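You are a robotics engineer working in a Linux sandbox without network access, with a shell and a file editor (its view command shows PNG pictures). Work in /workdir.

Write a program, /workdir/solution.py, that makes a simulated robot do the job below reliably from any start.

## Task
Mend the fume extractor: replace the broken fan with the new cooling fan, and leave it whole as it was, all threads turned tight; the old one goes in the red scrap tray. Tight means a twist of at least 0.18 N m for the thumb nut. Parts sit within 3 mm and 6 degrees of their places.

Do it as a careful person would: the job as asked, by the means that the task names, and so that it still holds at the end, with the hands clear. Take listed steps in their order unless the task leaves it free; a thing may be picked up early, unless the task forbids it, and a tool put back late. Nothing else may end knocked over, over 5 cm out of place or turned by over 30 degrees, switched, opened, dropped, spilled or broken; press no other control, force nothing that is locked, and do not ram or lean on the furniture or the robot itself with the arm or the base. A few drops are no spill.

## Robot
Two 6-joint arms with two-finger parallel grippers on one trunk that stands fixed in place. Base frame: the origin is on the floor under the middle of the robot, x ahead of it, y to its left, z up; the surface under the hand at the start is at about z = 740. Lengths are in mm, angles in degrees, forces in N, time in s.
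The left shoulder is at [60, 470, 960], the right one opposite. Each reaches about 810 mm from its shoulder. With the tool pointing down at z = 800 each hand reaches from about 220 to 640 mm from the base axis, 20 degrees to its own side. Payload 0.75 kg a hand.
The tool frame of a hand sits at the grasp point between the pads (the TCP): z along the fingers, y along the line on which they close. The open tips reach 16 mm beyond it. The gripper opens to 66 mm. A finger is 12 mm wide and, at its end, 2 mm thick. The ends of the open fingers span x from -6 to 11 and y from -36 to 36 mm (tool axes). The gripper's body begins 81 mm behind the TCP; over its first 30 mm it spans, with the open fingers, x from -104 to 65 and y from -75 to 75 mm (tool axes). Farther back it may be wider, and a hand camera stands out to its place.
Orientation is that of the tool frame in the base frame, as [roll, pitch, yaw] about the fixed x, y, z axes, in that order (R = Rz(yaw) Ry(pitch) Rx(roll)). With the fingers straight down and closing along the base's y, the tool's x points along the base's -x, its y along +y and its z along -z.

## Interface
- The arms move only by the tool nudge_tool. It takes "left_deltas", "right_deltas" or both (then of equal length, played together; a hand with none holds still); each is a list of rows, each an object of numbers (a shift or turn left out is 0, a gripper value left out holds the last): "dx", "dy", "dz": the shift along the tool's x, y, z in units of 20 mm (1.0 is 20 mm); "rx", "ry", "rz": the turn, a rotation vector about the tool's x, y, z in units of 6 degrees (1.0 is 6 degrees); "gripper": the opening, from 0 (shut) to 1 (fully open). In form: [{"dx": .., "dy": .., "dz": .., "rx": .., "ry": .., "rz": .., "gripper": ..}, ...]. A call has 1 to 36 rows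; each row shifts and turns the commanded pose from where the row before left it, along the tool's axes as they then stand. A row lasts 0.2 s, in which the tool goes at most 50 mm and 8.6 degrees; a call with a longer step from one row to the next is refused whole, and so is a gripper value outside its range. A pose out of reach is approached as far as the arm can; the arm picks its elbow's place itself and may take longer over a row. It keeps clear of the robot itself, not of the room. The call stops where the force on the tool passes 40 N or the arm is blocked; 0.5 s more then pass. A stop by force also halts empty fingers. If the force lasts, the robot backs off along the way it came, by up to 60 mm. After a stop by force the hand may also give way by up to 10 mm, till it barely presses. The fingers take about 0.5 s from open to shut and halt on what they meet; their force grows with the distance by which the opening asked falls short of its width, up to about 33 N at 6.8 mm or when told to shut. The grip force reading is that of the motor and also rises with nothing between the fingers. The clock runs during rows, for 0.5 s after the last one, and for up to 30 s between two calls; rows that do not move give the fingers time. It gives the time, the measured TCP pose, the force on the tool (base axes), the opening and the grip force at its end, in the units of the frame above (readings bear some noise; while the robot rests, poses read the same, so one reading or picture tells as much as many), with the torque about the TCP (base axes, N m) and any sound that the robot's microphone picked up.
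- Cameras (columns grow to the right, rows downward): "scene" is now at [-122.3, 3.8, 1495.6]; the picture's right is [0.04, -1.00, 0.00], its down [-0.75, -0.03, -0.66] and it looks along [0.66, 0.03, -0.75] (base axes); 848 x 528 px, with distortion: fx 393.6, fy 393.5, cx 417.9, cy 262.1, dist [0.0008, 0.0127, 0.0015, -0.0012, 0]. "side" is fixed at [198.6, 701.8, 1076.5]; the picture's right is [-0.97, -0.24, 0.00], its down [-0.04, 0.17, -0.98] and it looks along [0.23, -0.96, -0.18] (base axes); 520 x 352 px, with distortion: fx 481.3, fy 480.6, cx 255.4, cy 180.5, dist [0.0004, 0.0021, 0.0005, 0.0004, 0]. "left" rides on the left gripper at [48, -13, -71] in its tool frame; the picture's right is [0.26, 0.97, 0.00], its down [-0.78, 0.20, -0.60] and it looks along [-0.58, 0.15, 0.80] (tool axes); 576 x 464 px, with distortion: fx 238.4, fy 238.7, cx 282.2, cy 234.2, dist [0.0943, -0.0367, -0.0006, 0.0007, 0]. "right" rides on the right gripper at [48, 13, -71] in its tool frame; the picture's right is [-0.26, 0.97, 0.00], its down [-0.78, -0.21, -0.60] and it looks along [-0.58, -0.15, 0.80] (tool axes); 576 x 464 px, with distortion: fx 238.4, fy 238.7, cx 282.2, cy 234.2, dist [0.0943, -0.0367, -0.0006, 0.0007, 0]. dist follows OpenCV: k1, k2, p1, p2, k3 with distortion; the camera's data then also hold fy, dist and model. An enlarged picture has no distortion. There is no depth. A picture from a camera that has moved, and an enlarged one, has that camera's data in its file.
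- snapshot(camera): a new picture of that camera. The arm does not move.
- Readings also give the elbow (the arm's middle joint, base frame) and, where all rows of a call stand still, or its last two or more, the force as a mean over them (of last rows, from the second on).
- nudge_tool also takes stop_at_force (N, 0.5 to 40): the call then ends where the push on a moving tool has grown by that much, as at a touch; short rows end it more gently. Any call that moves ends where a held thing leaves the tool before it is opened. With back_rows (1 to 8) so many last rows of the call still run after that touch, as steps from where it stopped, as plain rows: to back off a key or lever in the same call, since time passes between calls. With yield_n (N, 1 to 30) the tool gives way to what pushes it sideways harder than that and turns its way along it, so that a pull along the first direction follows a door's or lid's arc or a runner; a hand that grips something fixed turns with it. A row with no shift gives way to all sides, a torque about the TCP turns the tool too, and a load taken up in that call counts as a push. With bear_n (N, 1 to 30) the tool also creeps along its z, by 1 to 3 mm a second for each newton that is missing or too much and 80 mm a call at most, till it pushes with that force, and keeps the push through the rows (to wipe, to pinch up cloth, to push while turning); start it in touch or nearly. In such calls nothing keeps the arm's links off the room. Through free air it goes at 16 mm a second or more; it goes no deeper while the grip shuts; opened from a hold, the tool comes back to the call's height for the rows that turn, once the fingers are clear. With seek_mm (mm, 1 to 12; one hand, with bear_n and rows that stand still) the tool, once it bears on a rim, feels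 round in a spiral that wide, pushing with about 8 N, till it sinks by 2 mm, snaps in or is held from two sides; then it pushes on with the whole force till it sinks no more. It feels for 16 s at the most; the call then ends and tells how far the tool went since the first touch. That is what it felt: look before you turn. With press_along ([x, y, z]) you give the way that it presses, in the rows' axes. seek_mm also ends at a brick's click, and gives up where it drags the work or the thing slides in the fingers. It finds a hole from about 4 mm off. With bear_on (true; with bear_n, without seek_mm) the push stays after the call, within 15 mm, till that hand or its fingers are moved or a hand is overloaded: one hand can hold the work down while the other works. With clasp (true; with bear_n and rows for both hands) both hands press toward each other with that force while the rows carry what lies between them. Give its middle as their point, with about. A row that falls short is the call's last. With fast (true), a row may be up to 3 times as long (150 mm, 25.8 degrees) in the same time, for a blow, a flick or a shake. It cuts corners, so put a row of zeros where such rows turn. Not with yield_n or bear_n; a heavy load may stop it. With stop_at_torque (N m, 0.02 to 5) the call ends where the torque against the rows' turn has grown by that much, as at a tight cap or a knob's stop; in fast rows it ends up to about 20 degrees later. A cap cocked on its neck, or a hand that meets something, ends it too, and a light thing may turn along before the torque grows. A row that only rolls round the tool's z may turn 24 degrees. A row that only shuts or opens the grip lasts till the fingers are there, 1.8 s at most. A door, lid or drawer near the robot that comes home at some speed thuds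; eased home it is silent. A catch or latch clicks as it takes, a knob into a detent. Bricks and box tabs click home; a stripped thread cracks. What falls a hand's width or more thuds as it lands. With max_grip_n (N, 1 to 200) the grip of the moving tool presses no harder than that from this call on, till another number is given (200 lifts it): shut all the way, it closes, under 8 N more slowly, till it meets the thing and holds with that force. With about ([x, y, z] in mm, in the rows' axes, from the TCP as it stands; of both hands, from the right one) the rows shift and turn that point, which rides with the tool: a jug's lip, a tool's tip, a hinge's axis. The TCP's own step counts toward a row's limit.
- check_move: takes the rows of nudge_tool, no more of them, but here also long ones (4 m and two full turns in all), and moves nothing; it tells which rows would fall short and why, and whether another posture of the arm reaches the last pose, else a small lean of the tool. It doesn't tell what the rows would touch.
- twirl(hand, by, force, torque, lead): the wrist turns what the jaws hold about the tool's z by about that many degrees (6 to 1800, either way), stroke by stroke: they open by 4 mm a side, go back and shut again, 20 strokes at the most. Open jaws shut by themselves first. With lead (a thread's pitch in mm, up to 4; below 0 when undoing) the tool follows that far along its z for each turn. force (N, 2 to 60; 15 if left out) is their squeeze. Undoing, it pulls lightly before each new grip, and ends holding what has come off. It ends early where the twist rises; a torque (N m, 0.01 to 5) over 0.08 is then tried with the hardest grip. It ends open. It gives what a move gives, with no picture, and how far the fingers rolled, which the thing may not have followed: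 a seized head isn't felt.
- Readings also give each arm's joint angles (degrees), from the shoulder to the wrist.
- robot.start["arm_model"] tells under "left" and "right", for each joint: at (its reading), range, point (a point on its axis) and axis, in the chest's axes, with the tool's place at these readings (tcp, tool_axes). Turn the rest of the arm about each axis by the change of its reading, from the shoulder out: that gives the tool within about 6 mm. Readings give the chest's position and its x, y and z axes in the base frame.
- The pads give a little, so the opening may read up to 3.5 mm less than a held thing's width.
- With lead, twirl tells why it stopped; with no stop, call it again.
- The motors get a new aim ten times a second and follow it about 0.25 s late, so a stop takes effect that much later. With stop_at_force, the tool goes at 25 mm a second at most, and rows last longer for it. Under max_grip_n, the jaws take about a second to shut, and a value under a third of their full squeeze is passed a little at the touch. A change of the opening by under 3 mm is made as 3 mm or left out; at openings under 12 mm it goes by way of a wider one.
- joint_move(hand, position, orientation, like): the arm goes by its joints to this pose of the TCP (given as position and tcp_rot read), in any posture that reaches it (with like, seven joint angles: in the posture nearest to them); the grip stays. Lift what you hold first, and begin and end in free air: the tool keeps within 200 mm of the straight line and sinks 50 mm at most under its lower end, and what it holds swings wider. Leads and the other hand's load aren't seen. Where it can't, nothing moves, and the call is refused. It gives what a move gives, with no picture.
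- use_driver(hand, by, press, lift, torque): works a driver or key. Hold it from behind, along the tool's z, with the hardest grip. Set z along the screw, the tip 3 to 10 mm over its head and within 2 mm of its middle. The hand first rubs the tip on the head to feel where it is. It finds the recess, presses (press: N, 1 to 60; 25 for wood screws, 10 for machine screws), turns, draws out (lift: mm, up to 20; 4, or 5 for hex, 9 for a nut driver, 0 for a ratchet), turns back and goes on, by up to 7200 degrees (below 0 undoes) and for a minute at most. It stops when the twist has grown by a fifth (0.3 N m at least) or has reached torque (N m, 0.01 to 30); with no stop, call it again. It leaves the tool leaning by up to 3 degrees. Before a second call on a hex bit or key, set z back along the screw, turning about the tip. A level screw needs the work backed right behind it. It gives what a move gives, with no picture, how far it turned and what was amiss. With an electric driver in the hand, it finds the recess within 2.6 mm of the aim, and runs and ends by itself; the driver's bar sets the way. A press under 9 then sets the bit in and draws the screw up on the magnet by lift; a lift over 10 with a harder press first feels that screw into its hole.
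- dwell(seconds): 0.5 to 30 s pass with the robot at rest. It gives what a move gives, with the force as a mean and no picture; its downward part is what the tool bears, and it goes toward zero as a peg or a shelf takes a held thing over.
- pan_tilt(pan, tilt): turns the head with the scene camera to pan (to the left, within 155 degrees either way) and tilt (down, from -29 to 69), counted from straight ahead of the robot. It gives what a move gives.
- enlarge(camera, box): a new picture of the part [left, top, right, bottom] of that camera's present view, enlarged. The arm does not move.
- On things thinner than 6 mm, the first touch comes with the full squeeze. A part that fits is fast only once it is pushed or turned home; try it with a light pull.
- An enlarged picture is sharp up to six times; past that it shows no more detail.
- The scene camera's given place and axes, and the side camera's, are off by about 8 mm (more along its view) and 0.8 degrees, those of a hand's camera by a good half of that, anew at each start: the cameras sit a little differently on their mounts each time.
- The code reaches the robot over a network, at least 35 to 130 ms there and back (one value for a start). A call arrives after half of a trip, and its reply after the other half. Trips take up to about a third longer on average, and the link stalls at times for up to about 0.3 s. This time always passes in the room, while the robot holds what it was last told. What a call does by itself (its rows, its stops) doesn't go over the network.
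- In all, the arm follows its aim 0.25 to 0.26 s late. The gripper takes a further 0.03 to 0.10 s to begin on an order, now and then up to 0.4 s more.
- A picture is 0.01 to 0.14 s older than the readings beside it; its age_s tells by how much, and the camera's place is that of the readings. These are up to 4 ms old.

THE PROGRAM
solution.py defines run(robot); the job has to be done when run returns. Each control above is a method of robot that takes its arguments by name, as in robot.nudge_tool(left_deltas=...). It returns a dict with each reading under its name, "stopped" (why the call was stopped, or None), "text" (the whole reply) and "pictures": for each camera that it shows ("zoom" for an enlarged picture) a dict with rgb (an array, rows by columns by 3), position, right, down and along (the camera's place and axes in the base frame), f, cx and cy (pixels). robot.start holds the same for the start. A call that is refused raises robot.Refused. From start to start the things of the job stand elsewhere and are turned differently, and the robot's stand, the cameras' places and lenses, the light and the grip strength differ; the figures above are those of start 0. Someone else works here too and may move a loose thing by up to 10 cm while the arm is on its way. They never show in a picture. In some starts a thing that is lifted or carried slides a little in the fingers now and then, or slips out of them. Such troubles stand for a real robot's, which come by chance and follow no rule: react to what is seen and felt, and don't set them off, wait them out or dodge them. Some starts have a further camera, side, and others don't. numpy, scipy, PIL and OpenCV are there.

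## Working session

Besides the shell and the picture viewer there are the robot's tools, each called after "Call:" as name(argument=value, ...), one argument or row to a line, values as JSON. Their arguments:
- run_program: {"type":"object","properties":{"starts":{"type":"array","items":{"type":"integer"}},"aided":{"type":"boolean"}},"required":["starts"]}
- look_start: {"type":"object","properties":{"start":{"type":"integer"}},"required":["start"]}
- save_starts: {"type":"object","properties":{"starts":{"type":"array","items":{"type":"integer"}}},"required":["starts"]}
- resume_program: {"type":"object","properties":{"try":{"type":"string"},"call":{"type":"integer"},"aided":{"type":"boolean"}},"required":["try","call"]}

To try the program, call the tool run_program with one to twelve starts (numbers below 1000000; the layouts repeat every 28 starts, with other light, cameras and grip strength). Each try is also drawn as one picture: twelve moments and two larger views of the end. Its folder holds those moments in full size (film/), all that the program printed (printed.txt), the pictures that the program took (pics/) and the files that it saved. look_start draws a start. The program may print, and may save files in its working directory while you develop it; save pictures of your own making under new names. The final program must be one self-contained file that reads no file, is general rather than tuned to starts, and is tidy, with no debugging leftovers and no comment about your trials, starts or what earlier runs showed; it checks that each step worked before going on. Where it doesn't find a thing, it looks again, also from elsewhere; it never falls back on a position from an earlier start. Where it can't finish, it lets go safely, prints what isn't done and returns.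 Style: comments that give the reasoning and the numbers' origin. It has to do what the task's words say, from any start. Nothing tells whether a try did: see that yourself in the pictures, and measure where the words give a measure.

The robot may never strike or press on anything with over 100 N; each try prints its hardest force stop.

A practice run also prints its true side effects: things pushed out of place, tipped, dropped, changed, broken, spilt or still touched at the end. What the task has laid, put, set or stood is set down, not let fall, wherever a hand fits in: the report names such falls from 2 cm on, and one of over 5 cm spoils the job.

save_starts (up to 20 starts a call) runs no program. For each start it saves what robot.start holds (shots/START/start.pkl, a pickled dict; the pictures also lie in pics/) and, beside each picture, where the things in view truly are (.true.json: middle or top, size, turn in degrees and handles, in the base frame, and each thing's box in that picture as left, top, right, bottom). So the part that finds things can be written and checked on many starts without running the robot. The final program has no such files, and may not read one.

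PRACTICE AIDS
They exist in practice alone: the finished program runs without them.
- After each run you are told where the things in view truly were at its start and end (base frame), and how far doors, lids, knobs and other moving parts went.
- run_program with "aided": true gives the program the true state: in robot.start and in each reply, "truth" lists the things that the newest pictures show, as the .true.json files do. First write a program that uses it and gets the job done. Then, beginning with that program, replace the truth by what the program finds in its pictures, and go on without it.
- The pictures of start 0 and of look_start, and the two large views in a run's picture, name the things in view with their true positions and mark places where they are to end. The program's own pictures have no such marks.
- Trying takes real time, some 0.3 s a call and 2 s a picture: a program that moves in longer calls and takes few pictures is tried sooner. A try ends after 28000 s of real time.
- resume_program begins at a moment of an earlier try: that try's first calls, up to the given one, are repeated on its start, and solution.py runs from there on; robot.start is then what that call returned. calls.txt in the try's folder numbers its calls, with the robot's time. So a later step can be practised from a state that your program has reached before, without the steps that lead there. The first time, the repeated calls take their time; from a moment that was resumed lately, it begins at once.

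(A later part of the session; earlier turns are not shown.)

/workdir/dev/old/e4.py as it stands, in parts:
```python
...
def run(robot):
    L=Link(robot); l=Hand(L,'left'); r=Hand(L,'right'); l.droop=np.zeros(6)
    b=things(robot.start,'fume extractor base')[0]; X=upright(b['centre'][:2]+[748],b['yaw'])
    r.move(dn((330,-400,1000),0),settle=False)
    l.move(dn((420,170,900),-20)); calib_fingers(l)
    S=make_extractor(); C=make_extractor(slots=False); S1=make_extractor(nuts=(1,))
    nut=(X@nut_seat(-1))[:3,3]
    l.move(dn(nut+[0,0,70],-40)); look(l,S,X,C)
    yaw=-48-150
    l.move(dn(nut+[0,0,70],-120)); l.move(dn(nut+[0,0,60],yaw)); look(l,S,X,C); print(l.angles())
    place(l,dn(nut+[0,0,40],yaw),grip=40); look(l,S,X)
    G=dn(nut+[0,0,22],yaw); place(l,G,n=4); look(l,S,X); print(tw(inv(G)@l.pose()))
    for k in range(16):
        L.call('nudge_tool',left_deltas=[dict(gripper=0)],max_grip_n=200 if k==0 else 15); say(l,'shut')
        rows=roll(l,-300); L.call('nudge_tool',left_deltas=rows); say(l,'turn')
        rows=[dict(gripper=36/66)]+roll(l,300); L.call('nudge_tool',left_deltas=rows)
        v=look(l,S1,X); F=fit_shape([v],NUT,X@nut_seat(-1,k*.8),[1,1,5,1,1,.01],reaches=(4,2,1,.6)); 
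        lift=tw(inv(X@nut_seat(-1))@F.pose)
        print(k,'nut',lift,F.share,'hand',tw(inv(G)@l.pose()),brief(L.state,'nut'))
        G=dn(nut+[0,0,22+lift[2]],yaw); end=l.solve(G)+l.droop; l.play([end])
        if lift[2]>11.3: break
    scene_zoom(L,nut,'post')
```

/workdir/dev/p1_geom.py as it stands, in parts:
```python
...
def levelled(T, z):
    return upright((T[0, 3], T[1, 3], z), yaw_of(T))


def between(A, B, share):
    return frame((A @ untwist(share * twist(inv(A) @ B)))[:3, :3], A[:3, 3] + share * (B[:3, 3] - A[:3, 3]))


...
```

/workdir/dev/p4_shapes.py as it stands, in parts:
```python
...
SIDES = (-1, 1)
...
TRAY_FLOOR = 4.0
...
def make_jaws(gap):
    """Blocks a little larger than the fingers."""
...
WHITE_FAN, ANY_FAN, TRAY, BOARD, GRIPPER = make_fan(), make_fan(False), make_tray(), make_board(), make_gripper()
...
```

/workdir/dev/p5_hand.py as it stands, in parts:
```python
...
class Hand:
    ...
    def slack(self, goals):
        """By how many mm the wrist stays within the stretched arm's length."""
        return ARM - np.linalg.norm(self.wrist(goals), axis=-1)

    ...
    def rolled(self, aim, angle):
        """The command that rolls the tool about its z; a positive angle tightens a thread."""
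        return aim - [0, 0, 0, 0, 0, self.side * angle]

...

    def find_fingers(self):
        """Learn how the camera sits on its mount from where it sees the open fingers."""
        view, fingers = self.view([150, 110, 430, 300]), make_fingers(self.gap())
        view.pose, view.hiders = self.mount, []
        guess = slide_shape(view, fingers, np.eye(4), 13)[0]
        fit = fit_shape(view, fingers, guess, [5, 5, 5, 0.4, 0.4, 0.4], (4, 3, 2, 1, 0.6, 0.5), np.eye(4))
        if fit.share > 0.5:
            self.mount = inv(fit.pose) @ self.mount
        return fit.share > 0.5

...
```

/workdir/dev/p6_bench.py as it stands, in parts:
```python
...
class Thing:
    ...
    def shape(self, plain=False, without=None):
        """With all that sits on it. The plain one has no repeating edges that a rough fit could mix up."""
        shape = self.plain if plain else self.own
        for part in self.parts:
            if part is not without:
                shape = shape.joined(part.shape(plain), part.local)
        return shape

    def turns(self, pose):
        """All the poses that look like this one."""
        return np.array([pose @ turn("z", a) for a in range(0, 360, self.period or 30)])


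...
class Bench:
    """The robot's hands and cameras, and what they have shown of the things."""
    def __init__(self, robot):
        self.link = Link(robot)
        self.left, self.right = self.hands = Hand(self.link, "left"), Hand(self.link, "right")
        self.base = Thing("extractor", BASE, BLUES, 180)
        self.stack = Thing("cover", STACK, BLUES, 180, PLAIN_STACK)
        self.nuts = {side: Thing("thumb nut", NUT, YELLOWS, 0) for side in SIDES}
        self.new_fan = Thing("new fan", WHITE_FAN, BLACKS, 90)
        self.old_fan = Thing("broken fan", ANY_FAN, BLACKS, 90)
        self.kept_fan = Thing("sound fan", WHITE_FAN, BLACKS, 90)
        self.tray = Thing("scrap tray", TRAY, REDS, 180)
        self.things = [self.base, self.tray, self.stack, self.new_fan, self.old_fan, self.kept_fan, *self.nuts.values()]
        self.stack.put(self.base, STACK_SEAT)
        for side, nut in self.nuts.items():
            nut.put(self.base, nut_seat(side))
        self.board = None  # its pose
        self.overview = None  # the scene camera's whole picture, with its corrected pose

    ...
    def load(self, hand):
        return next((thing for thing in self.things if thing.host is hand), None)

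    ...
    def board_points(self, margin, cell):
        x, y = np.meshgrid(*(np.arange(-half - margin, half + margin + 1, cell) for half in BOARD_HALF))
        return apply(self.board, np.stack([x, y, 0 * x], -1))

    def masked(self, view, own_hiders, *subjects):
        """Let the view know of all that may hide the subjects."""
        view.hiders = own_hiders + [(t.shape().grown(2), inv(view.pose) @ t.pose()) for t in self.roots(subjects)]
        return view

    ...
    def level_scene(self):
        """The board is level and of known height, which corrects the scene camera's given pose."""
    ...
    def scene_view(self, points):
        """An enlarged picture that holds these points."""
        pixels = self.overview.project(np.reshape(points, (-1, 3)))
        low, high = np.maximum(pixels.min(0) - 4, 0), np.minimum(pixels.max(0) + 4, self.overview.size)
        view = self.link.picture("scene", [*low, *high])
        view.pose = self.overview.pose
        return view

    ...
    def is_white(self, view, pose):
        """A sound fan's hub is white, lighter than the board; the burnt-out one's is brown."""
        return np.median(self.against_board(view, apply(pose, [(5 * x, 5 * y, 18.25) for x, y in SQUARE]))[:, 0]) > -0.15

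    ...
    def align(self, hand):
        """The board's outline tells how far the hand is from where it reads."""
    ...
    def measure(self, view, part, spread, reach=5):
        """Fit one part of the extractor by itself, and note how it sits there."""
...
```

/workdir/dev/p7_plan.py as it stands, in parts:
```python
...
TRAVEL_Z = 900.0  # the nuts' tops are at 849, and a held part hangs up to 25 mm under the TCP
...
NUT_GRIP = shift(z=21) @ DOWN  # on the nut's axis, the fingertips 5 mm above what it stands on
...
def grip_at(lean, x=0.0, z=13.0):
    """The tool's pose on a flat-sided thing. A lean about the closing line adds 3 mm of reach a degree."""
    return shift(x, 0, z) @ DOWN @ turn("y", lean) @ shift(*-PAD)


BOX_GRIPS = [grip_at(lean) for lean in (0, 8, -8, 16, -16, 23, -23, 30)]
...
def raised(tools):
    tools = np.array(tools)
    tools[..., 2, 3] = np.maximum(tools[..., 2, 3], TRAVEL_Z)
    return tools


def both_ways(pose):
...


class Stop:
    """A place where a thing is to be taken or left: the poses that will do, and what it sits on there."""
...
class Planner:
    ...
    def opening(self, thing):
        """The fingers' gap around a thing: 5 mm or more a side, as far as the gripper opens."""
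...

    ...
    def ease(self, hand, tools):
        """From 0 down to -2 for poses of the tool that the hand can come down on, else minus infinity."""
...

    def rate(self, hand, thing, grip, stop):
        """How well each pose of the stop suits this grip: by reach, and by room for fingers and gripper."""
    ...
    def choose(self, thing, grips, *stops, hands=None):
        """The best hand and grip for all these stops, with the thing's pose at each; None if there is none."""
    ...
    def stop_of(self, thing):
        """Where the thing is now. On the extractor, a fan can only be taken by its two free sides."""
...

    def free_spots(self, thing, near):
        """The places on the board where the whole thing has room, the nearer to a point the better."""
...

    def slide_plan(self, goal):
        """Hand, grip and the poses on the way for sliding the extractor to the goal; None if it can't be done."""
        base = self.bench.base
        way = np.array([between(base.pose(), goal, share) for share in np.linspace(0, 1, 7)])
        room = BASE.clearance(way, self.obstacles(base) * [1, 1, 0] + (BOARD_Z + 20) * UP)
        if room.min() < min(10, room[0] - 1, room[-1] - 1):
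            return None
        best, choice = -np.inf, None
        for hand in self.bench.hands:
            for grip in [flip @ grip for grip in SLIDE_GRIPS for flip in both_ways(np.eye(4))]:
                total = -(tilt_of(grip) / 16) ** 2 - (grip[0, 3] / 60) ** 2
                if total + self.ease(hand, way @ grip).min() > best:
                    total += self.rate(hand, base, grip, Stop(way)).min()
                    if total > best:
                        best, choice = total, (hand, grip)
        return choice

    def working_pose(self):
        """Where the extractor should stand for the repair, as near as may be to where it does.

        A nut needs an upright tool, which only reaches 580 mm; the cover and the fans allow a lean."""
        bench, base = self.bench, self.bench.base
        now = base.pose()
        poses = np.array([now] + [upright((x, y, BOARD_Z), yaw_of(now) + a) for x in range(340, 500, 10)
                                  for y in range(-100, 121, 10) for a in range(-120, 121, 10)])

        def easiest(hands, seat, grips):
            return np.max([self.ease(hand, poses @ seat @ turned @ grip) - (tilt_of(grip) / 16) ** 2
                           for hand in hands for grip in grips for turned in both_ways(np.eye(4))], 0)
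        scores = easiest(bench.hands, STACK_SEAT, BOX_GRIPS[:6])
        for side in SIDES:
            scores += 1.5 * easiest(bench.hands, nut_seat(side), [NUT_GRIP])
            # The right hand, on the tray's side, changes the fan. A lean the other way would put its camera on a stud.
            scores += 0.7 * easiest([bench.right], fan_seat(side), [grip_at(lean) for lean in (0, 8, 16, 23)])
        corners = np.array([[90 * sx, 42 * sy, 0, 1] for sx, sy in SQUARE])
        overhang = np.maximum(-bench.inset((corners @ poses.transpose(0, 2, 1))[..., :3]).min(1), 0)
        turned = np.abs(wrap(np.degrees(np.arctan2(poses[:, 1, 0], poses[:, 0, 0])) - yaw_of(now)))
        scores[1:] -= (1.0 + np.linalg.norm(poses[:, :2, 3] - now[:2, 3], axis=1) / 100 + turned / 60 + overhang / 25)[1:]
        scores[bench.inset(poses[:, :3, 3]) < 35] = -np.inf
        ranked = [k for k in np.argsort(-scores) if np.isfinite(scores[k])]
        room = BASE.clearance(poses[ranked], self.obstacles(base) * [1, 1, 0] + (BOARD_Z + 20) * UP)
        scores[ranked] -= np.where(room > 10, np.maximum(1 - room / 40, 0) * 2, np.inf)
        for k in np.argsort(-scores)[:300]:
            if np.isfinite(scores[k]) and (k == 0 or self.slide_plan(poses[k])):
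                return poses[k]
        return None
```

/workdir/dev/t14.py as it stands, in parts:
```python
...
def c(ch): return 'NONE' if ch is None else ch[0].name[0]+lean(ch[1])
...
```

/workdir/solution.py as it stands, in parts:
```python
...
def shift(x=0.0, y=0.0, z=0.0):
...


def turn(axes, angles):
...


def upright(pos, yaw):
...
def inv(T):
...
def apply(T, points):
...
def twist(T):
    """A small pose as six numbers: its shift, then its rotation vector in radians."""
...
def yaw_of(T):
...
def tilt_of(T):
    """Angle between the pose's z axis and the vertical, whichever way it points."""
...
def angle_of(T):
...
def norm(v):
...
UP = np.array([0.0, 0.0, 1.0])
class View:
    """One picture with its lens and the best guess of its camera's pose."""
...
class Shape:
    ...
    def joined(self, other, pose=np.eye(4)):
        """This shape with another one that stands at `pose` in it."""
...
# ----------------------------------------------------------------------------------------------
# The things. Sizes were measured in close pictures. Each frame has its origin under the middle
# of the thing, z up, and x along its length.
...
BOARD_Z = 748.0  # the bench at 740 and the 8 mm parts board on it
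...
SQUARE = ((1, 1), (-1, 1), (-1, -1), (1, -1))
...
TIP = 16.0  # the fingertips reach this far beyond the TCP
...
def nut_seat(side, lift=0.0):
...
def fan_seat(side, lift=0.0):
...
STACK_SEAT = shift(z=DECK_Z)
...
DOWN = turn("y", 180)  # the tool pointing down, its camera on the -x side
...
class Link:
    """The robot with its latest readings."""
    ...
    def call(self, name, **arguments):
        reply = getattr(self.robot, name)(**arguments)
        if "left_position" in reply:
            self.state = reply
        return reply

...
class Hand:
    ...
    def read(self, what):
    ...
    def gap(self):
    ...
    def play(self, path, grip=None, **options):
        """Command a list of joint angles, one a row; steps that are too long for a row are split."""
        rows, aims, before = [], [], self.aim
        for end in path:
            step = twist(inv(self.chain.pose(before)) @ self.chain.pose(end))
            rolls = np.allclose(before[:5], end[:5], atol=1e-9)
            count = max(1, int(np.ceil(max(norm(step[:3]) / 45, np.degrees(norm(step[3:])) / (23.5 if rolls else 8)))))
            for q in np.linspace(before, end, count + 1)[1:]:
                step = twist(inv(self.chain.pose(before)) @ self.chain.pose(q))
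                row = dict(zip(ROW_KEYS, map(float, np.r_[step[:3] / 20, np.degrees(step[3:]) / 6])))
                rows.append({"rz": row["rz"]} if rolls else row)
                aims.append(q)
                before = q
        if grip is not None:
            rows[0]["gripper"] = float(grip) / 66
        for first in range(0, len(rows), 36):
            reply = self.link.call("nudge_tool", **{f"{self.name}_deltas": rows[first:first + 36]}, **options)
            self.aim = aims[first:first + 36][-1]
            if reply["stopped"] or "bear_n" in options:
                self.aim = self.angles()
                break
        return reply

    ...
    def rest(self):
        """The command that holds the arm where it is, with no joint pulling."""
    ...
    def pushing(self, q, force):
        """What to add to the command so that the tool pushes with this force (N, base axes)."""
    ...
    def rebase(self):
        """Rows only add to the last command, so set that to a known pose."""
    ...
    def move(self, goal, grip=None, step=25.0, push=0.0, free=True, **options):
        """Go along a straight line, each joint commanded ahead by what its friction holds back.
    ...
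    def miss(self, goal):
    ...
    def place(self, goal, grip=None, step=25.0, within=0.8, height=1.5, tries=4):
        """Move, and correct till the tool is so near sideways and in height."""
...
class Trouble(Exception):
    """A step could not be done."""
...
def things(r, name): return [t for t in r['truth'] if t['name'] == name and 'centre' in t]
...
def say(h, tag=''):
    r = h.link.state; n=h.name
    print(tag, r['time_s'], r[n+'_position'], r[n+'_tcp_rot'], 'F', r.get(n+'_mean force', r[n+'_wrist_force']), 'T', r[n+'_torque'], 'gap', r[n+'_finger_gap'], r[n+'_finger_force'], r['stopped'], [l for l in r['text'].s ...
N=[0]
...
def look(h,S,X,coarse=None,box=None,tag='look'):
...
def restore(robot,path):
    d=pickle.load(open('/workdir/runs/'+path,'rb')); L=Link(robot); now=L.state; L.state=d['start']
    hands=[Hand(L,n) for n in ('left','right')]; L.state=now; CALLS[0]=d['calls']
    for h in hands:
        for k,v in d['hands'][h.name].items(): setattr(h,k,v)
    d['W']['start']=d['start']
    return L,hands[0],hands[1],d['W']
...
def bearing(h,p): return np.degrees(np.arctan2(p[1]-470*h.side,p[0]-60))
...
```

```bash
cd /workdir; python3 - <<'E'
s=open('dev/p7_plan.py').read()
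a=s.index("        def easiest("); b=s.index("        corners = np.array([[90")
s=s[:a]+'''        def easiest(seat, grips, left_cost=0.0, right_cost=0.0):
            return np.max([self.ease(hand, poses @ seat @ turned @ grip) - (tilt_of(grip) / 16) ** 2 - cost
                           for hand, cost in zip(bench.hands, (left_cost, right_cost))
                           for grip in grips for turned in both_ways(np.eye(4))], 0)
        # The tray and the new fan crowd the right side: the cover had best go to the left one, and
        # the right hand had best change the fan. A lean the other way would put its camera on a stud.
        scores = easiest(STACK_SEAT, BOX_GRIPS[:5], right_cost=3)
        for side in SIDES:
            scores += 1.5 * easiest(nut_seat(side), [NUT_GRIP])
            scores += 0.6 * easiest(fan_seat(side), [grip_at(lean) for lean in (0, 8, 16, 23)], left_cost=5)
'''+s[b:]
s=s.replace('''    def slide_plan(self, goal):''','''    def relay(self, thing, grips, stop):
        """Free spots from which some hand can take the thing on to a stop that no single grip gets it to."""
        choice = self.choose(thing, grips, stop)
        if choice is None:
            raise Trouble(f"no hand can bring the {thing.name} to its place")
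        spots = self.free_spots(thing, (thing.pose()[:3, 3] + choice[2][0][:3, 3]) / 2)
        onward = [self.rate(choice[0], thing, choice[1], Stop(spots.poses @ T)) for T in thing.turns(np.eye(4))[::1 if thing.period else 6]]
        return Stop(spots.poses, costs=spots.costs - np.max(onward, 0), room=25)

    def slide_plan(self, goal):''')
open('dev/p7_plan.py','w').write(s)
E
python3 dev/t14.py
cat > dev/p8_job.py <<'E'


# ----------------------------------------------------------------------------------------------
# The job
# ----------------------------------------------------------------------------------------------

FIRM, GENTLE = 200.0, 15.0  # grip limits in N: none, and enough to spin a free nut
TOUCHING = np.zeros(3)  # the force for a move that may touch but isn't to push
STROKE = 300.0  # the wrist rolls 175 degrees either way; a stroke moves a nut by 0.8 mm
TWIST = 0.31  # N m as read; the joint's friction and the noise take up to 0.1 of that, and 0.18 is asked
NUDGES = [(0, 0), (0, 0), (1, 0), (-1, 0), (0, 1), (0, -1), (1, 1), (-1, -1), (1, -1), (-1, 1)]


class Job:
    def __init__(self, robot):
        self.bench = Bench(robot)
        self.plan = Planner(self.bench)
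        self.home = None  # where the extractor stood at first
        self.fan_side = None  # the seat of the broken fan

    # -- getting about

    def park(self, hand):
        """Beside the board, out of the other hand's and the scene camera's way."""
        goal = upright((310, 420 * hand.side, 980), -10 * hand.side) @ DOWN
        if norm(hand.miss(goal)) > 40:
            hand.move(raised(hand.pose()), goal, step=40)

    def travel(self, hand, goal, opening=None):
        """Come down on the goal from above."""
        for other in self.bench.hands:
            if other is not hand:
                self.park(other)
        rise = [raised(hand.pose())] if hand.pose()[2, 3] < TRAVEL_Z - 5 else []
        hand.move(*rise, raised(goal), opening=opening, step=35 if self.bench.load(hand) is None else 20)
        if goal[2, 3] < TRAVEL_Z:
            hand.move(goal, step=15)

    def survey(self):
        """Find all loose things: with the scene camera, and what that doesn't show with the hands' cameras."""
        bench = self.bench
        for hand in bench.hands:
            self.park(hand)
        points = bench.board_points(50, 20)
        missing = bench.survey(bench.scene_view([points, points + 100 * UP]))
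        for hand, x in [(hand, x) for x in (420, 320) for hand in bench.hands[::-1]]:
            if missing:
                self.travel(hand, self.lookout(hand, x, 160))
                missing = bench.survey(hand.view())
        if missing:
            raise Trouble(f"the {missing[0].name} was not found")

    def lookout(self, hand, x, y):
        """A pose high over the hand's side of the board, the camera looking toward the board's middle."""
        way = self.bench.board[:2, 3] - (x, y * hand.side)
        yaw = np.degrees(np.arctan2(way[1], way[0]))
        return upright((x, y * hand.side, 940), yaw) @ DOWN

    def get_ready(self):
        bench = self.bench
        for hand in bench.hands:
            hand.rebase()
            self.park(hand)
        bench.level_scene()
        for hand in bench.hands:
            fingers = aligned = False
            for x, y in ((380, 230), (420, 160), (330, 300)):
                if not (fingers and aligned):
                    self.travel(hand, self.lookout(hand, x, y), opening=66)
                    fingers = fingers or hand.find_fingers()
                    aligned = bench.align(hand)
            if not (fingers and aligned):
                raise Trouble(f"the {hand.name} hand's camera could not be checked")
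        self.survey()
        self.home = bench.base.pose()

    # -- taking and leaving things

    def grasp(self, hand, thing, tool, squeeze=FIRM):
        """Bring the tool to this pose on the thing, looking on the way down, and take hold."""
        bench, root = self.bench, thing.root()
        grip = inv(thing.pose()) @ tool
        clear = thing.shape().tops[:, 2].max() - grip[2, 3] + TIP + 9  # the tips are then 9 mm above it
        self.travel(hand, shift(z=clear + 35) @ tool, self.plan.opening(thing))
        bench.look(hand, root)
        hand.place(shift(z=clear) @ thing.pose() @ grip, within=2, height=3, tries=2)
        view = bench.look(hand, root)
        if root is not thing:
            bench.measure(view, thing, [1.5, 1.5, 3, 2, 2, 2 if thing.period else 0])
        hand.place(shift(z=clear) @ thing.pose() @ grip, within=1.2, height=4, tries=2)
        hand.move(thing.pose() @ grip, step=6, force=TOUCHING)
        if abs(hand.miss(thing.pose() @ grip)[2]) > 2:
            hand.move(thing.pose() @ grip, force=TOUCHING)
        if hand.miss(thing.pose() @ grip)[2] > 4.5:
            raise Trouble(f"the fingers did not get down beside the {thing.name}")
        hand.play([hand.rest(), 0], max_grip_n=squeeze)
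        width = 2 * (self.bench.stack if thing is bench.base else thing).half[1]
        if not width - 4.5 < hand.gap() < width + 2.5:
            raise Trouble(f"the fingers did not close on the {thing.name}")
        thing.put(hand, inv(hand.pose()) @ thing.pose())
        root.doubt = np.maximum(root.doubt, [1, 1, 0, 0, 0, 1])

    def lift(self, hand, height):
        """Straight up and slowly, to clear pegs and studs."""
        hand.move(shift(z=height) @ hand.pose(), step=4, force=UP * 0.5)

    def release(self, hand, thing, host=None):
        """Open and go up till the fingers are clear."""
        bench = self.bench
        pose = thing.pose()
        hand.play([hand.rest(), self.plan.opening(thing)])
        if host is None:
            bench.lay(thing, pose, 2)
        else:
            thing.put(host, inv(host.pose()) @ pose)
            host.doubt = np.maximum(host.doubt, [1, 1, 0, 0, 0, 1])
        top = pose[2, 3] + thing.shape().tops[:, 2].max()
        hand.move(shift(z=top + TIP + 12 - hand.pose()[2, 3]) @ hand.pose(), step=7, force=TOUCHING)

    def pick(self, thing, grips, stop, hands=None):
        """Take the thing so that it can be left at the stop, if need be by way of a free spot.

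        Gives the hand and the pose that was chosen at the stop."""
        choice = self.plan.choose(thing, grips, self.plan.stop_of(thing), stop, hands=hands)
        if choice is None:
            choice = self.plan.choose(thing, grips, self.plan.stop_of(thing), self.plan.relay(thing, grips, stop))
            if choice is None:
                raise Trouble(f"no hand can take the {thing.name}")
            self.set_down(*self.take(thing, *choice))
            choice = self.plan.choose(thing, grips, self.plan.stop_of(thing), stop)
            if choice is None:
                raise Trouble(f"no hand can bring the {thing.name} to its place")
        return self.take(thing, *choice)

    def take(self, thing, hand, grip, poses):
        # `poses` are turned as the thing's likeness allows; from here on, that turn is its pose.
        thing.local = thing.local @ inv(thing.pose()) @ poses[0]
        seated = thing.host is self.bench.base
        self.grasp(hand, thing, poses[0] @ grip, FIRM if thing.period else GENTLE)
        self.lift(hand, 68 if seated and thing is self.bench.stack else 16)
        self.bench.look(hand)
        return hand, poses[1]

    def set_down(self, hand, pose, host=None):
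        """Leave the hand's load at this pose on the board, or in the tray."""
        bench, thing = self.bench, self.bench.load(hand)
        local = pose if host is None else inv(host.pose()) @ pose

        def at(height):
            return shift(z=height) @ (local if host is None else host.pose() @ local) @ inv(thing.local)
        self.travel(hand, at(25 if host is None else 55))
        bench.look(hand, host)
        hand.move(at(8), step=8)
        hand.move(at(-3), step=3, force=TOUCHING)
        self.release(hand, thing, host)
        view = bench.look(hand, thing.root())
        if host is not None:
            bench.measure(view, thing, [5, 5, 3, 3, 3, 5], reach=10)

    def land(self, hand, seat, hover, depth, home, observe):
        """Lower the load onto pins. Where it stays up on them, lift it and try a mm to the side.

        Heights over the seat: just clear of the pins, to be commanded, and below which it is on."""
        base, thing = self.bench.base, self.bench.load(hand)
        for nudge in NUDGES:
            def at(height):
                return base.pose() @ shift(*nudge, height) @ seat @ inv(thing.local)
            for _ in range(3):
                hand.place(at(hover), step=4, within=0.5)
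                observe()
                if norm(hand.miss(at(hover))[:2]) < 0.6:
                    break
            hand.move(at(depth), step=2.5, force=TOUCHING)
            observe()
            if (inv(base.pose() @ seat) @ thing.pose())[2, 3] < home:
                return
            hand.move(at(hover), step=3, force=TOUCHING)
        raise Trouble(f"the {thing.name} does not go on its pins")

    # -- sliding the extractor

    def slide(self, goal):
        """It weighs about as much as a hand may carry, so it is slid, with some of its weight taken."""
        bench, base = self.bench, self.bench.base
        for _ in range(3):
            off = inv(base.pose()) @ goal
            if norm(off[:2, 3]) < 10 and angle_of(off) < 6:
                return
            choice = self.plan.slide_plan(goal)
            if choice is None:
                raise Trouble("the extractor can't be slid to its place")
            hand, grip = choice
            self.grasp(hand, base, base.pose() @ grip)
            for _ in range(2):
                start = levelled(base.pose(), BOARD_Z)
                way = goal[:3, 3] - start[:3, 3]
                count = int(max(norm(way) / 5, angle_of(inv(start) @ goal) / 2.5))
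                if count > 1:
                    hand.move(*(between(start, goal, share) @ inv(base.local) for share in np.arange(1, count + 1) / count),
                              force=4 * way / max(norm(way), 10) + 3 * UP)
            self.release(hand, base)
            bench.look(hand, base)
        raise Trouble("the extractor did not slide to its place")

    def make_room(self):
        """Bring the extractor within reach, and the new fan out of its way first if it has to be."""
        bench, fan = self.bench, self.bench.new_fan
        goal = self.plan.working_pose()
        if goal is None:
            self.set_down(*self.pick(fan, BOX_GRIPS, self.plan.free_spots(fan, (bench.tray.pose()[:3, 3] + fan.pose()[:3, 3]) / 2)))
            goal = self.plan.working_pose()
        if goal is None:
            raise Trouble("there is no place for the extractor within reach")
        self.slide(goal)

    # -- the nuts

    def nut_hand(self, side):
        tool = self.bench.base.pose() @ nut_seat(side) @ NUT_GRIP
        return max(self.bench.hands, key=lambda hand: hand.slack(tool))

    def stroke_start(self, hand, nut, angle):
        """The tool on the nut, rolled back by half of the coming stroke."""
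        tool = levelled(nut.pose(), nut.pose()[2, 3]) @ NUT_GRIP
        return upright(nut.pose()[:3, 3], hand.bearing(tool) + angle / 2) @ NUT_GRIP

    def nut_lift(self, hand, side):
        """Look how many mm the nut stands above the grille."""
        bench, nut = self.bench, self.bench.nuts[side]
        bench.base.doubt = np.maximum(bench.base.doubt, [0.7, 0.7, 0, 0, 0, 1])
        bench.measure(bench.look(hand, bench.base, without=nut), nut, [1, 1, 4, 0.5, 0.5, 0])
        lift = (inv(nut_seat(side)) @ nut.local)[2, 3]
        nut.local = shift(*nut.local[:3, 3])
        return lift

    def reach_nut(self, hand, side, angle):
        nut = self.bench.nuts[side]
        self.travel(hand, shift(z=45) @ self.stroke_start(hand, nut, angle), self.plan.opening(nut))
        self.bench.look(hand, self.bench.base)
        hand.place(shift(z=18) @ self.stroke_start(hand, nut, angle), within=2, height=3, tries=2)
        return self.nut_lift(hand, side)

    def unscrew(self, side):
        bench, nut, hand = self.bench, self.bench.nuts[side], self.nut_hand(side)
        if nut.host is not bench.base:
            return
        lift, spare = self.reach_nut(hand, side, -STROKE), 2
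        for _ in range(16):
            hand.place(self.stroke_start(hand, nut, -STROKE), tries=3)
            aim = hand.rest()
            # The thread lets go at a lift of about 6 mm: two and a half strokes after 4.4 mm it surely has.
            spare -= lift > 4.4
            if spare >= 0:
                hand.play([aim, 0, hand.rolled(aim, -STROKE), self.plan.opening(nut), aim], max_grip_n=FIRM if lift < 0.5 else GENTLE)
                lift = self.nut_lift(hand, side)
                continue
            hand.play([aim, 0, hand.rolled(aim, -STROKE / 2)], max_grip_n=GENTLE)
            nut.put(hand, shift(z=21) @ DOWN)
            self.lift(hand, 16)
            bench.look(hand, bench.base)
            if (inv(bench.base.pose() @ nut_seat(side)) @ nut.pose())[2, 3] < 14:
                raise Trouble("the nut did not come off its stud")
            choice = self.plan.choose(nut, [inv(nut.local)], self.plan.free_spots(nut, nut.pose()[:3, 3]), hands=[hand])
            if choice is None:
                raise Trouble("there is no room for the nut")
            return self.set_down(hand, choice[2][0])
        raise Trouble("the nut does not come undone")

    def screw_on(self, side):
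        bench, nut, base = self.bench, self.bench.nuts[side], self.bench.base
        if nut.host is not base:
            hand, pose = self.pick(nut, [NUT_GRIP], Stop(nut.turns(base.pose() @ nut_seat(side)), base))
            seat = inv(base.pose()) @ pose
            self.travel(hand, pose @ shift(z=26) @ inv(nut.local))
            bench.look(hand, base)
            # The stud stands 12 mm out of the grille, and the nut drops to 5.6 mm before its thread bears.
            self.land(hand, seat, 15, 3, 8.5, lambda: bench.look(hand, base))
            self.release(hand, nut, base)
        hand = self.nut_hand(side)
        self.reach_nut(hand, side, STROKE)
        for _ in range(16):
            hand.place(self.stroke_start(hand, nut, STROKE), tries=3)
            aim = hand.rest()
            pressed = aim + hand.pushing(aim, -3 * UP)
            snug = hand.play([aim, 0, pressed, hand.rolled(pressed, STROKE)], max_grip_n=GENTLE, stop_at_torque=0.12)
            tight = snug and self.tighten(hand)
            back = hand.rest()
            hand.play([back, self.plan.opening(nut), np.r_[back[:5], aim[5]]])
            if self.nut_lift(hand, side) < 1.0 and tight:
                return hand.move(shift(z=30) @ hand.pose(), step=10)
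        raise Trouble("the nut does not come tight")

    def tighten(self, hand):
        """Turn on in small steps with the full grip; the twist grows by about 0.03 N m a degree."""
        hand.play([hand.rest(), 0], max_grip_n=FIRM)
        for _ in range(18):  # the fingers may ride over one of the nut's lobes on the way
            aim = hand.rolled(hand.aim, 3)
            if abs(aim[5]) > 170:
                break
            hand.play([aim, aim])
            if hand.read("torque")[2] > TWIST:
                return True
        return False

    # -- the cover and the fans

    def open_cover(self):
        bench, stack = self.bench, self.bench.stack
        if stack.host is bench.base:
            self.set_down(*self.pick(stack, BOX_GRIPS, self.plan.free_spots(stack, stack.pose()[:3, 3])))

    def find_broken(self):
        bench, base = self.bench, self.bench.base
        for hand in bench.hands:
            self.park(hand)
        view = bench.scene_view(apply(base.pose(), [(120 * x, 70 * y, z) for x, y in SQUARE for z in (0, 100)]))
        broken = [side for side in SIDES if not bench.is_white(view, base.pose() @ fan_seat(side))]
        if len(broken) != 1:
            raise Trouble("it is not plain which fan is broken")
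        self.fan_side = broken[0]
        bench.old_fan.put(base, fan_seat(self.fan_side))
        bench.kept_fan.put(base, fan_seat(-self.fan_side))

    def scrap_fan(self):
        bench = self.bench
        if bench.old_fan.host is not bench.tray:
            poses = [bench.tray.pose() @ shift(z=TRAY_FLOOR) @ turn("z", a) for a in range(0, 360, 15)]
            self.set_down(*self.pick(bench.old_fan, BOX_GRIPS, Stop(poses, bench.tray)), bench.tray)

    def fit_fan(self):
        bench, base, fan = self.bench, self.bench.base, self.bench.new_fan
        hand, pose = self.pick(fan, BOX_GRIPS, Stop(both_ways(base.pose() @ fan_seat(self.fan_side)), base))
        seat = inv(base.pose()) @ pose
        # The fans stand only 1 mm apart, so it passes its neighbour's top 3 mm farther out.
        for height in (70, 30, 14):
            goal = base.pose() @ shift(3 * self.fan_side, 0, height) @ seat @ inv(fan.local)
            if height == 70:
                self.travel(hand, goal)
            else:
                hand.move(goal, step=8)
            bench.look(hand, base)
        self.land(hand, seat, 8.5, -3, 2.0, lambda: bench.look(hand, base))  # the pegs are 6 mm high
        self.release(hand, fan, base)
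        bench.measure(bench.look(hand, base, without=fan), fan, [3, 3, 4, 4, 4, 4])
        off = inv(seat) @ fan.local
        if norm(off[:3, 3]) > 2 or angle_of(off) > 4:
            raise Trouble("the new fan does not sit on its pegs")
        fan.local = seat

    def watch_cover(self):
        """The cover hides the base from its own hand's camera, so the scene camera compares the two."""
        bench, base, stack = self.bench, self.bench.base, self.bench.stack
        points = [apply(t.pose(), [(x * t.half[0], y * t.half[1], z) for x, y in SQUARE for z in (0, 50)]) for t in (base, stack)]
        view = bench.scene_view(points)
        hand = [(make_jaws(stack.host.gap()).joined(GRIPPER), inv(view.pose) @ stack.host.pose())]
        fits = []
        for thing in (stack, base):
            fits.append(sight(bench.masked(view, hand, thing), thing.shape(True), thing.shape(), thing.pose(), 8, [5, 5, 5, 3, 3, 3]))
            if fits[-1].share < GOOD_FIT:
                raise Trouble(f"the scene camera does not show the {thing.name}")
        stack.local = inv(stack.host.pose()) @ base.pose() @ inv(fits[1].pose) @ fits[0].pose

    def close_cover(self):
        bench, base, stack = self.bench, self.bench.base, self.bench.stack
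        hand, pose = self.pick(stack, BOX_GRIPS, Stop(both_ways(base.pose() @ STACK_SEAT), base))
        seat = inv(base.pose()) @ pose
        self.travel(hand, pose @ shift(z=72) @ inv(stack.local))
        self.watch_cover()
        self.land(hand, seat, 63, 52, 56, self.watch_cover)  # the studs stand 59 mm over the deck
        hand.move(base.pose() @ seat @ shift(z=-3) @ inv(stack.local), step=3, force=TOUCHING)
        self.release(hand, stack, base)
        bench.measure(bench.look(hand, base), stack, [2, 2, 3, 2, 2, 2])

    def steps(self):
        return [("find the things", self.get_ready),
                ("bring the extractor within reach", self.make_room),
                ("take off the first nut", lambda: self.unscrew(-1)),
                ("take off the second nut", lambda: self.unscrew(1)),
                ("lift off the cover", self.open_cover),
                ("find the broken fan", self.find_broken),
                ("put the broken fan in the scrap tray", self.scrap_fan),
                ("fit the new fan", self.fit_fan),
                ("put the cover back", self.close_cover),
                ("screw on the first nut", lambda: self.screw_on(1)),
                ("screw on the second nut", lambda: self.screw_on(-1)),
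                ("slide the extractor back", lambda: self.slide(self.home)),
                ("clear the hands", self.survey)]
E
cat > dev/h.py <<'E'


# ---- development harness
import pickle, json, os, traceback, sys
np.set_printoptions(precision=1, suppress=True, linewidth=220)
def tw(T): v=twist(T); v[3:]=np.degrees(v[3:]); return v
CALLS=[0]; TRUTH={}; LOG=open('log.txt','w'); NOW=[0]; NV=[0]
def log(*a): print('[%d %.0f]'%(CALLS[0],NOW[0]),*a,file=LOG,flush=True)
_call=Link.call
def _counted(self,name,**a):
    CALLS[0]+=1
    r=_call(self,name,**a); NOW[0]=self.state['time_s']
    for t in r.get('truth',[]):
        if 'centre' in t and 'yaw' in t and not any(w in t['name'] for w in ('leaflet','cloth')): TRUTH.setdefault(CALLS[0],[]).append((t['name'].split()[-1] if 'broken' not in t['name'] else 'broken',[int(c) for c in t['centre']],t['yaw'],t['tilt']))
    if name=='nudge_tool':
        h='left' if 'left_deltas' in a else 'right'; rows=a[h+'_deltas']
        extra=[l for l in r['text'].split('\n') if l and not l.startswith(('left','right','chest','head','time'))]
        log(' ',h[0],len(rows),[round(x['gripper']*66) for x in rows if 'gripper' in x] or '',np.array(r[h+'_position']),'F',np.array(r[h+'_wrist_force']),'Tz',r[h+'_torque'][2],'gap',r[h+'_finger_gap'],extra or '')
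        if extra and 'torque grew' not in str(extra): print('  !',CALLS[0],extra)
    return r
Link.call=_counted
_sight=sight
def sight(view,plain,full,guess,reach,spread):
    f=_sight(view,plain,full,guess,reach,spread); fr=sys._getframe(1)
    t=fr.f_locals.get('part') or (fr.f_locals.get('load') if fr.f_locals.get('load') is not None and reach==6 else fr.f_locals.get('thing'))
    log('   fit',fr.f_code.co_name,getattr(t,'name',''),'%.2f'%f.share,f.count,tw(inv(guess)@f.pose))
    if f.share<0.7 and fr.f_code.co_name!='search' or KEEP:
        NV[0]+=1
        pickle.dump(dict(pic=dict(rgb=view.rgb,f=view.f[0],fy=view.f[1],cx=view.c[0],cy=view.c[1],dist=view.dist,position=view.pose[:3,3],right=view.pose[:3,0],down=view.pose[:3,1],along=view.pose[:3,2]),hiders=[(s.blocks,p) for s,p in view.hiders],full=full.__dict__,plain=plain.__dict__,guess=guess,pose=f.pose,reach=reach,spread=spread),open('v%04d_%d.pkl'%(CALLS[0],NV[0]),'wb'))
    return f
KEEP=False
def _wrap(cls,name,after=None):
    f=getattr(cls,name)
    def g(self,*a,**k):
        if after is None: log(name,*[x.name for x in a if hasattr(x,'name')])
        r=f(self,*a,**k)
        if after: after(self,a,r)
        return r
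    setattr(cls,name,g)
for n in ('grasp','release','set_down','land','slide','survey','tighten','lift'): _wrap(Job,n)
_wrap(Hand,'fix',lambda h,a,r:log('   err',h.name,np.degrees(h.error[:6]),h.error[6:]))
_wrap(Hand,'find_fingers',lambda h,a,r:log('   fingers',r,tw(h.mount)))
_wrap(Bench,'align',lambda b,a,r:log('   align',r))
_wrap(Job,'nut_lift',lambda j,a,r:log('   LIFT %.1f'%r))
_wrap(Planner,'choose',lambda p,a,r:log('   choose',a[0].name,r and (r[0].name,'lean %.0f'%np.degrees(np.arcsin(-r[1][2,0])),[np.r_[P[:3,3],yaw_of(P)] for P in r[2]])))
_wrap(Planner,'working_pose',lambda p,a,r:log('   working',r is not None and np.r_[r[:2,3],yaw_of(r)]))
def _obs(b,a,r):
    if CALLS[0] in TRUTH: log('   T',[t for t in TRUTH[CALLS[0]] if t[0] not in ('board','tray')])
_wrap(Bench,'look',_obs); _wrap(Job,'watch_cover',lambda j,a,r:(log('   rel',tw(inv(j.bench.base.pose()@STACK_SEAT)@j.bench.stack.pose())),_obs(j,a,r)))
def state(job): return ' '.join('%s%s'%(t.name.split()[0],np.r_[t.pose()[:3,3],yaw_of(t.pose())].round().astype(int)) for t in job.bench.things if t.local is not None)
def save(job,k):
    b=job.bench; b.link.call('dwell',seconds=0.5); idx=lambda h:None if h is None else ('h',b.hands.index(h)) if isinstance(h,Hand) else ('t',b.things.index(h))
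    o=b.overview
    pickle.dump(dict(k=k,calls=CALLS[0],start={n:v for n,v in START[0].items() if n!='pictures'},hands=[{n:v for n,v in h.__dict__.items() if n not in('link','chain')} for h in b.hands],things=[(idx(t.host),t.local,t.doubt) for t in b.things],board=b.board,overview=o.__dict__,job={n:v for n,v in job.__dict__.items() if n not in('bench','plan')}),open('ck%d.pk'%k,'wb'))
START=[None]
def load_job(robot,path):
    d=pickle.load(open('/workdir/runs/'+path,'rb')); START[0]=d['start']
    class R: start=d['start']
    job=Job(R); b=job.bench; b.link.robot=robot; b.link.state=robot.start; CALLS[0]=d['calls']
    for h,v in zip(b.hands,d['hands']): h.__dict__.update(v)
    for t,(i,local,doubt) in zip(b.things,d['things']): t.put(None if i is None else (b.hands if i[0]=='h' else b.things)[i[1]],local); t.doubt=doubt
    b.board=d['board']; b.overview=View.__new__(View); b.overview.__dict__.update(d['overview']); job.__dict__.update(d['job'])
    return job,d['k']
def run_steps(robot,path=None,last=99):
    if path: job,first=load_job(robot,path)
    else: job,first=Job(robot),0; START[0]=robot.start
    for k,(name,step) in list(enumerate(job.steps()))[first:last]:
        log('STEP',k,name)
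        try: job.attempt(step) if hasattr(job,'attempt') else step()
        except Exception as e:
            print('FAILED',k,name,CALLS[0],repr(e)); log(traceback.format_exc()); print(state(job)); return job
        save(job,k+1); log('DONE',state(job)); print('ck%d@%d(%.0fs)'%(k+1,CALLS[0],NOW[0]),end=' ')
    return job
E
cat > dev/build.sh <<'E'
#!/bin/bash
# usage: build.sh 'python code for run' -> solution.py = program parts + harness + that code
cd /workdir
(cat dev/p[0-9]_*.py dev/h.py; echo; echo "$1") > solution.py
python3 -c "import ast;ast.parse(open('/workdir/solution.py').read())"
E
dev/build.sh 'def run(robot): run_steps(robot)'
```

```text
0 [ 479.   77. -127.] -> [350.  70. -97.] l+0 x-22 l135 l43 cover l+0 [510. 232.  -1.] r-23/r-23 r-8/r+8 2s 3s
1 [ 461.  -62. -101.] -> [410. -30. -71.] r+0 x22 l39 r56 cover r-8 [ 381. -252.   61.] r-8/r-8 r+0/r+0 1s 3s
2 [468.  71. -50.] -> [380. -10. -60.] l+0 x-22 l74 r51 cover r+0 [ 546. -207.   90.] r-8/r-8 r+0/r+0 1s 3s
3 [461. 110. -74.] -> [350.  10. -74.] l+0 x2 l103 r67 cover l+0 [396. 207.  28.] r-8/r-8 r+0/r-8 2s 3s
4 [387. -53. -92.] -> [400. -20. -92.] r+0 x22 l41 r74 cover r-8 [ 498. -287.  -88.] r-8/l-8 r+0/r+0 1s 4s
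5 [ 474.  -84. -117.] -> [350. -30. -97.] r+0 x22 l58 r115 cover r+0 [ 504. -176.    0.] r+0/r+0 r+0/r+0 1s 3s
6 [400. -75. -74.] -> [350. -30. -84.] r+0 x-2 l67 r106 cover r+0 [ 449. -182.    0.] r+0/r+0 r+0/r+0 1s 3s
7 [460.  27. -72.] -> [350. -20. -72.] l+0 x-47 l79 r89 cover r+0 [ 385. -270.   63.] r+0/r+0 r+0/r+0 1s 3s
8 [460.  19. -89.] -> [420. -10. -79.] l-12 x-29 l44 r43 cover r-8 [ 335. -200.   60.] r-16/l+8 r-8/r-8 1s 3s
9 [ 343.  -79. -111.] -> [ 340.  -30. -111.] r+0 x-2 l53 r126 cover r+0 [ 415. -170.    0.] r+0/r+0 r+0/r+0 1s 3s
10 [481. -49. -53.] -> [380. -10. -63.] l+24 x-51 l73 r54 cover r+0 [ 488. -261.    0.] r-8/r-8 r+0/r+0 1s 3s
11 [ 478.  -74. -121.] -> [340. -80. -81.] r+0 x22 r58 r147 cover r+0 [ 492. -307.    1.] r+0/l+8 r+0/NONE 1s 3s
12 [451.  63. -97.] -> [350.  10. -97.] l+0 x-22 l90 r83 cover l+0 [375. 213.   1.] r-8/r-8 r+0/r+0 1s 3s
13 [426. -14. -82.] -> [350. -30. -82.] r+0 x47 l68 r104 cover r+0 [ 505. -110.  150.] r+0/r+0 r+0/r+0 1s 3s
14 [481.  97.   5.] -> [430. 120.   5.] l+0 x-22 l115 l33 cover l+0 [407. 307.  45.] NONE/NONE NONE/NONE 0s 2s
15 [ 414.   89. -134.] -> [380. -10. -74.] l+0 x-22 l70 r64 cover r+0 [ 505. -150.    0.] r-8/r-8 r+0/r+0 1s 3s
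16 [480. -95. -67.] -> [410. -30. -67.] r+0 x22 l40 r52 cover r-8 [ 594. -276.  -89.] r-8/r-8 r+0/r+0 1s 2s
17 [410. -45. -37.] -> [360. -20. -37.] r+0 x2 l71 r46 cover r+0 [ 419. -188.  -30.] r+0/r+0 r+0/r+0 1s 3s
18 [ 471.  -80. -107.] -> [340.   0. -97.] r+0 x22 l88 r97 cover r+0 [ 499. -167.   31.] r-8/r-8 r+0/r+0 1s 3s
19 [ 408.  -42. -111.] -> [ 340.  -20. -111.] r+0 x-2 l61 r118 cover r+0 [ 483. -256.   91.] r+0/r+0 r+0/r+0 1s 4s
20 [ 405.    4. -105.] -> [ 405.    4. -105.] stay l45 r60 cover l-8 [370. 215.   2.] r-16/r-16 r+0/r+8 1s 3s
21 [496.  93. -18.] -> [410. 120. -18.] l+0 x-22 l145 l33 cover l+0 [435. 279. -75.] NONE/l-23 NONE/l-23 1s 3s
22 [442. -82. -51.] -> [360. -20. -51.] r+0 x-2 l76 r61 cover r+0 [ 399. -200.  -29.] r+0/r+0 r+0/r+0 1s 3s
23 [421.   7. -77.] -> [390. -10. -67.] l+0 x-47 l67 r51 cover r-8 [ 525. -130.  -91.] r-8/r-8 r+0/r+0 1s 3s
24 [ 443.   94. -106.] -> [390.  40. -96.] l+0 x2 l88 r37 cover l+0 [444. 235.   1.] r-23/r-23 r-8/r-8 1s 2s
25 [434.   6. -56.] -> [380. -10. -56.] l+0 x-47 l74 r47 cover r+0 [ 369. -303.   91.] r-8/r-8 r+0/r-8 1s 3s
26 [388.  56. -89.] -> [350.  10. -89.] l+0 x2 l96 r79 cover l+0 [492. 130. -29.] r-8/r-16 r+0/r-8 1s 3s
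27 [454. -79. -58.] -> [380. -10. -58.] r+0 x22 l74 r49 cover r+0 [ 543. -264.   89.] r-8/r-8 r+0/r+0 1s 3s
```

Call:
run_program(
  starts=[20,7],
  aided=true,
)

```text
start 20: the program ran to its end; ended at 78 s after 36 calls; force stops 0; side effects: none; picture: runs/026_start20/film.png
truly, at the start (base frame, mm): fume extractor base middle [405.0, 4.0, 797.0], turned -105.0 degrees; cooling fan middle [332.0, -156.0, 758.0], turned 112.0 degrees; fan shroud middle [405.0, 4.0, 800.0], turned -105.0 degrees; carbon filter middle [405.0, 4.0, 818.0], turned -105.0 degrees; intake grille middle [405.0, 4.0, 830.0], turned -105.0 degrees; thumb nut middle [421.0, 67.0, 842.0], turned -105.0 degrees; thumb nut middle [389.0, -59.0, 842.0], turned -105.0 degrees; red scrap tray top [393.0, -320.0, 752.0], turned 175.0 degrees; grey parts board middle [439.0, -53.0, 744.0], turned -88.0 degrees; red scrap tray middle [393.0, -320.0, 763.0], turned 175.0 degrees; fume extractor leaflet middle [715.0, -40.0, 873.0], turned -90.0 degrees
truly, at the end (base frame, mm): fume extractor base middle [405.0, 4.0, 797.0], turned -105.0 degrees; cooling fan middle [332.0, -156.0, 758.0], turned 112.0 degrees; fan shroud middle [405.0, 4.0, 800.0], turned -105.0 degrees; carbon filter middle [405.0, 4.0, 818.0], turned -105.0 degrees; intake grille middle [405.0, 4.0, 830.0], turned -105.0 degrees; thumb nut middle [421.0, 67.0, 842.0], turned -105.0 degrees; thumb nut middle [389.0, -59.0, 846.0], turned -121.0 degrees; red scrap tray top [393.0, -320.0, 752.0], turned 175.0 degrees; grey parts board middle [439.0, -53.0, 744.0], turned -88.0 degrees; red scrap tray middle [393.0, -320.0, 763.0], turned 175.0 degrees; fume extractor leaflet middle [715.0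, -40.0, 873.0], turned -90.0 degrees; orange cloth middle [654.0, 427.0, 766.0], its own corners [[540.0, 469.0, 741.0], [680.0, 443.0, 741.0], [796.0, 349.0, 741.0], [598.0, 468.0, 800.0]], 19% lying open
ck1@17(25s) ck2@18(28s) FAILED 2 take off the first nut 36 Trouble('the extractor is not where it was')
extractor[399  12 748  76] scrap[ 387 -311  748  173] cover[399  12 788  76] new[ 325 -148  748   23] thumb[383 -50 839  76] thumb[415  75 835  76]

start 7: the program ran to its end; ended at 84 s after 56 calls; force stops 0; side effects: none; picture: runs/026_start7/film.png
truly, at the start (base frame, mm): fume extractor base middle [460.0, 27.0, 797.0], turned -72.0 degrees; cooling fan middle [352.0, -190.0, 758.0], turned 49.0 degrees; fan shroud middle [460.0, 27.0, 800.0], turned -72.0 degrees; carbon filter middle [460.0, 27.0, 818.0], turned -72.0 degrees; intake grille middle [460.0, 27.0, 830.0], turned -72.0 degrees; thumb nut middle [440.0, 89.0, 842.0], turned -72.0 degrees; thumb nut middle [480.0, -35.0, 842.0], turned -72.0 degrees; red scrap tray top [506.0, -279.0, 752.0], turned -87.0 degrees; grey parts board middle [433.0, -37.0, 744.0], turned -87.0 degrees; red scrap tray middle [506.0, -279.0, 763.0], turned -87.0 degrees; fume extractor leaflet middle [715.0, -40.0, 873.0], turned -90.0 degrees
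truly, at the end (base frame, mm): fume extractor base middle [373.0, 2.0, 797.0], turned -67.0 degrees; cooling fan middle [352.0, -190.0, 758.0], turned 49.0 degrees; fan shroud middle [373.0, 2.0, 800.0], turned -67.0 degrees; carbon filter middle [373.0, 2.0, 818.0], turned -67.0 degrees; intake grille middle [373.0, 2.0, 830.0], turned -67.0 degrees; thumb nut middle [348.0, 62.0, 842.0], turned -67.0 degrees; thumb nut middle [398.0, -58.0, 842.0], turned -67.0 degrees; red scrap tray top [506.0, -279.0, 752.0], turned -87.0 degrees; grey parts board middle [433.0, -37.0, 744.0], turned -87.0 degrees; red scrap tray middle [506.0, -279.0, 763.0], turned -87.0 degrees; fume extractor leaflet middle [715.0, -40.0, 873.0], turned -90.0 degrees
ck1@17(26s) FAILED 1 bring the extractor within reach 56 Trouble('the extractor did not slide to its place')
extractor[376  -7 748 113] scrap[ 515 -290  748    3] cover[376  -7 788 113] new[ 355 -199  748   49] thumb[401 -67 835 113] thumb[350  53 835 113]
```

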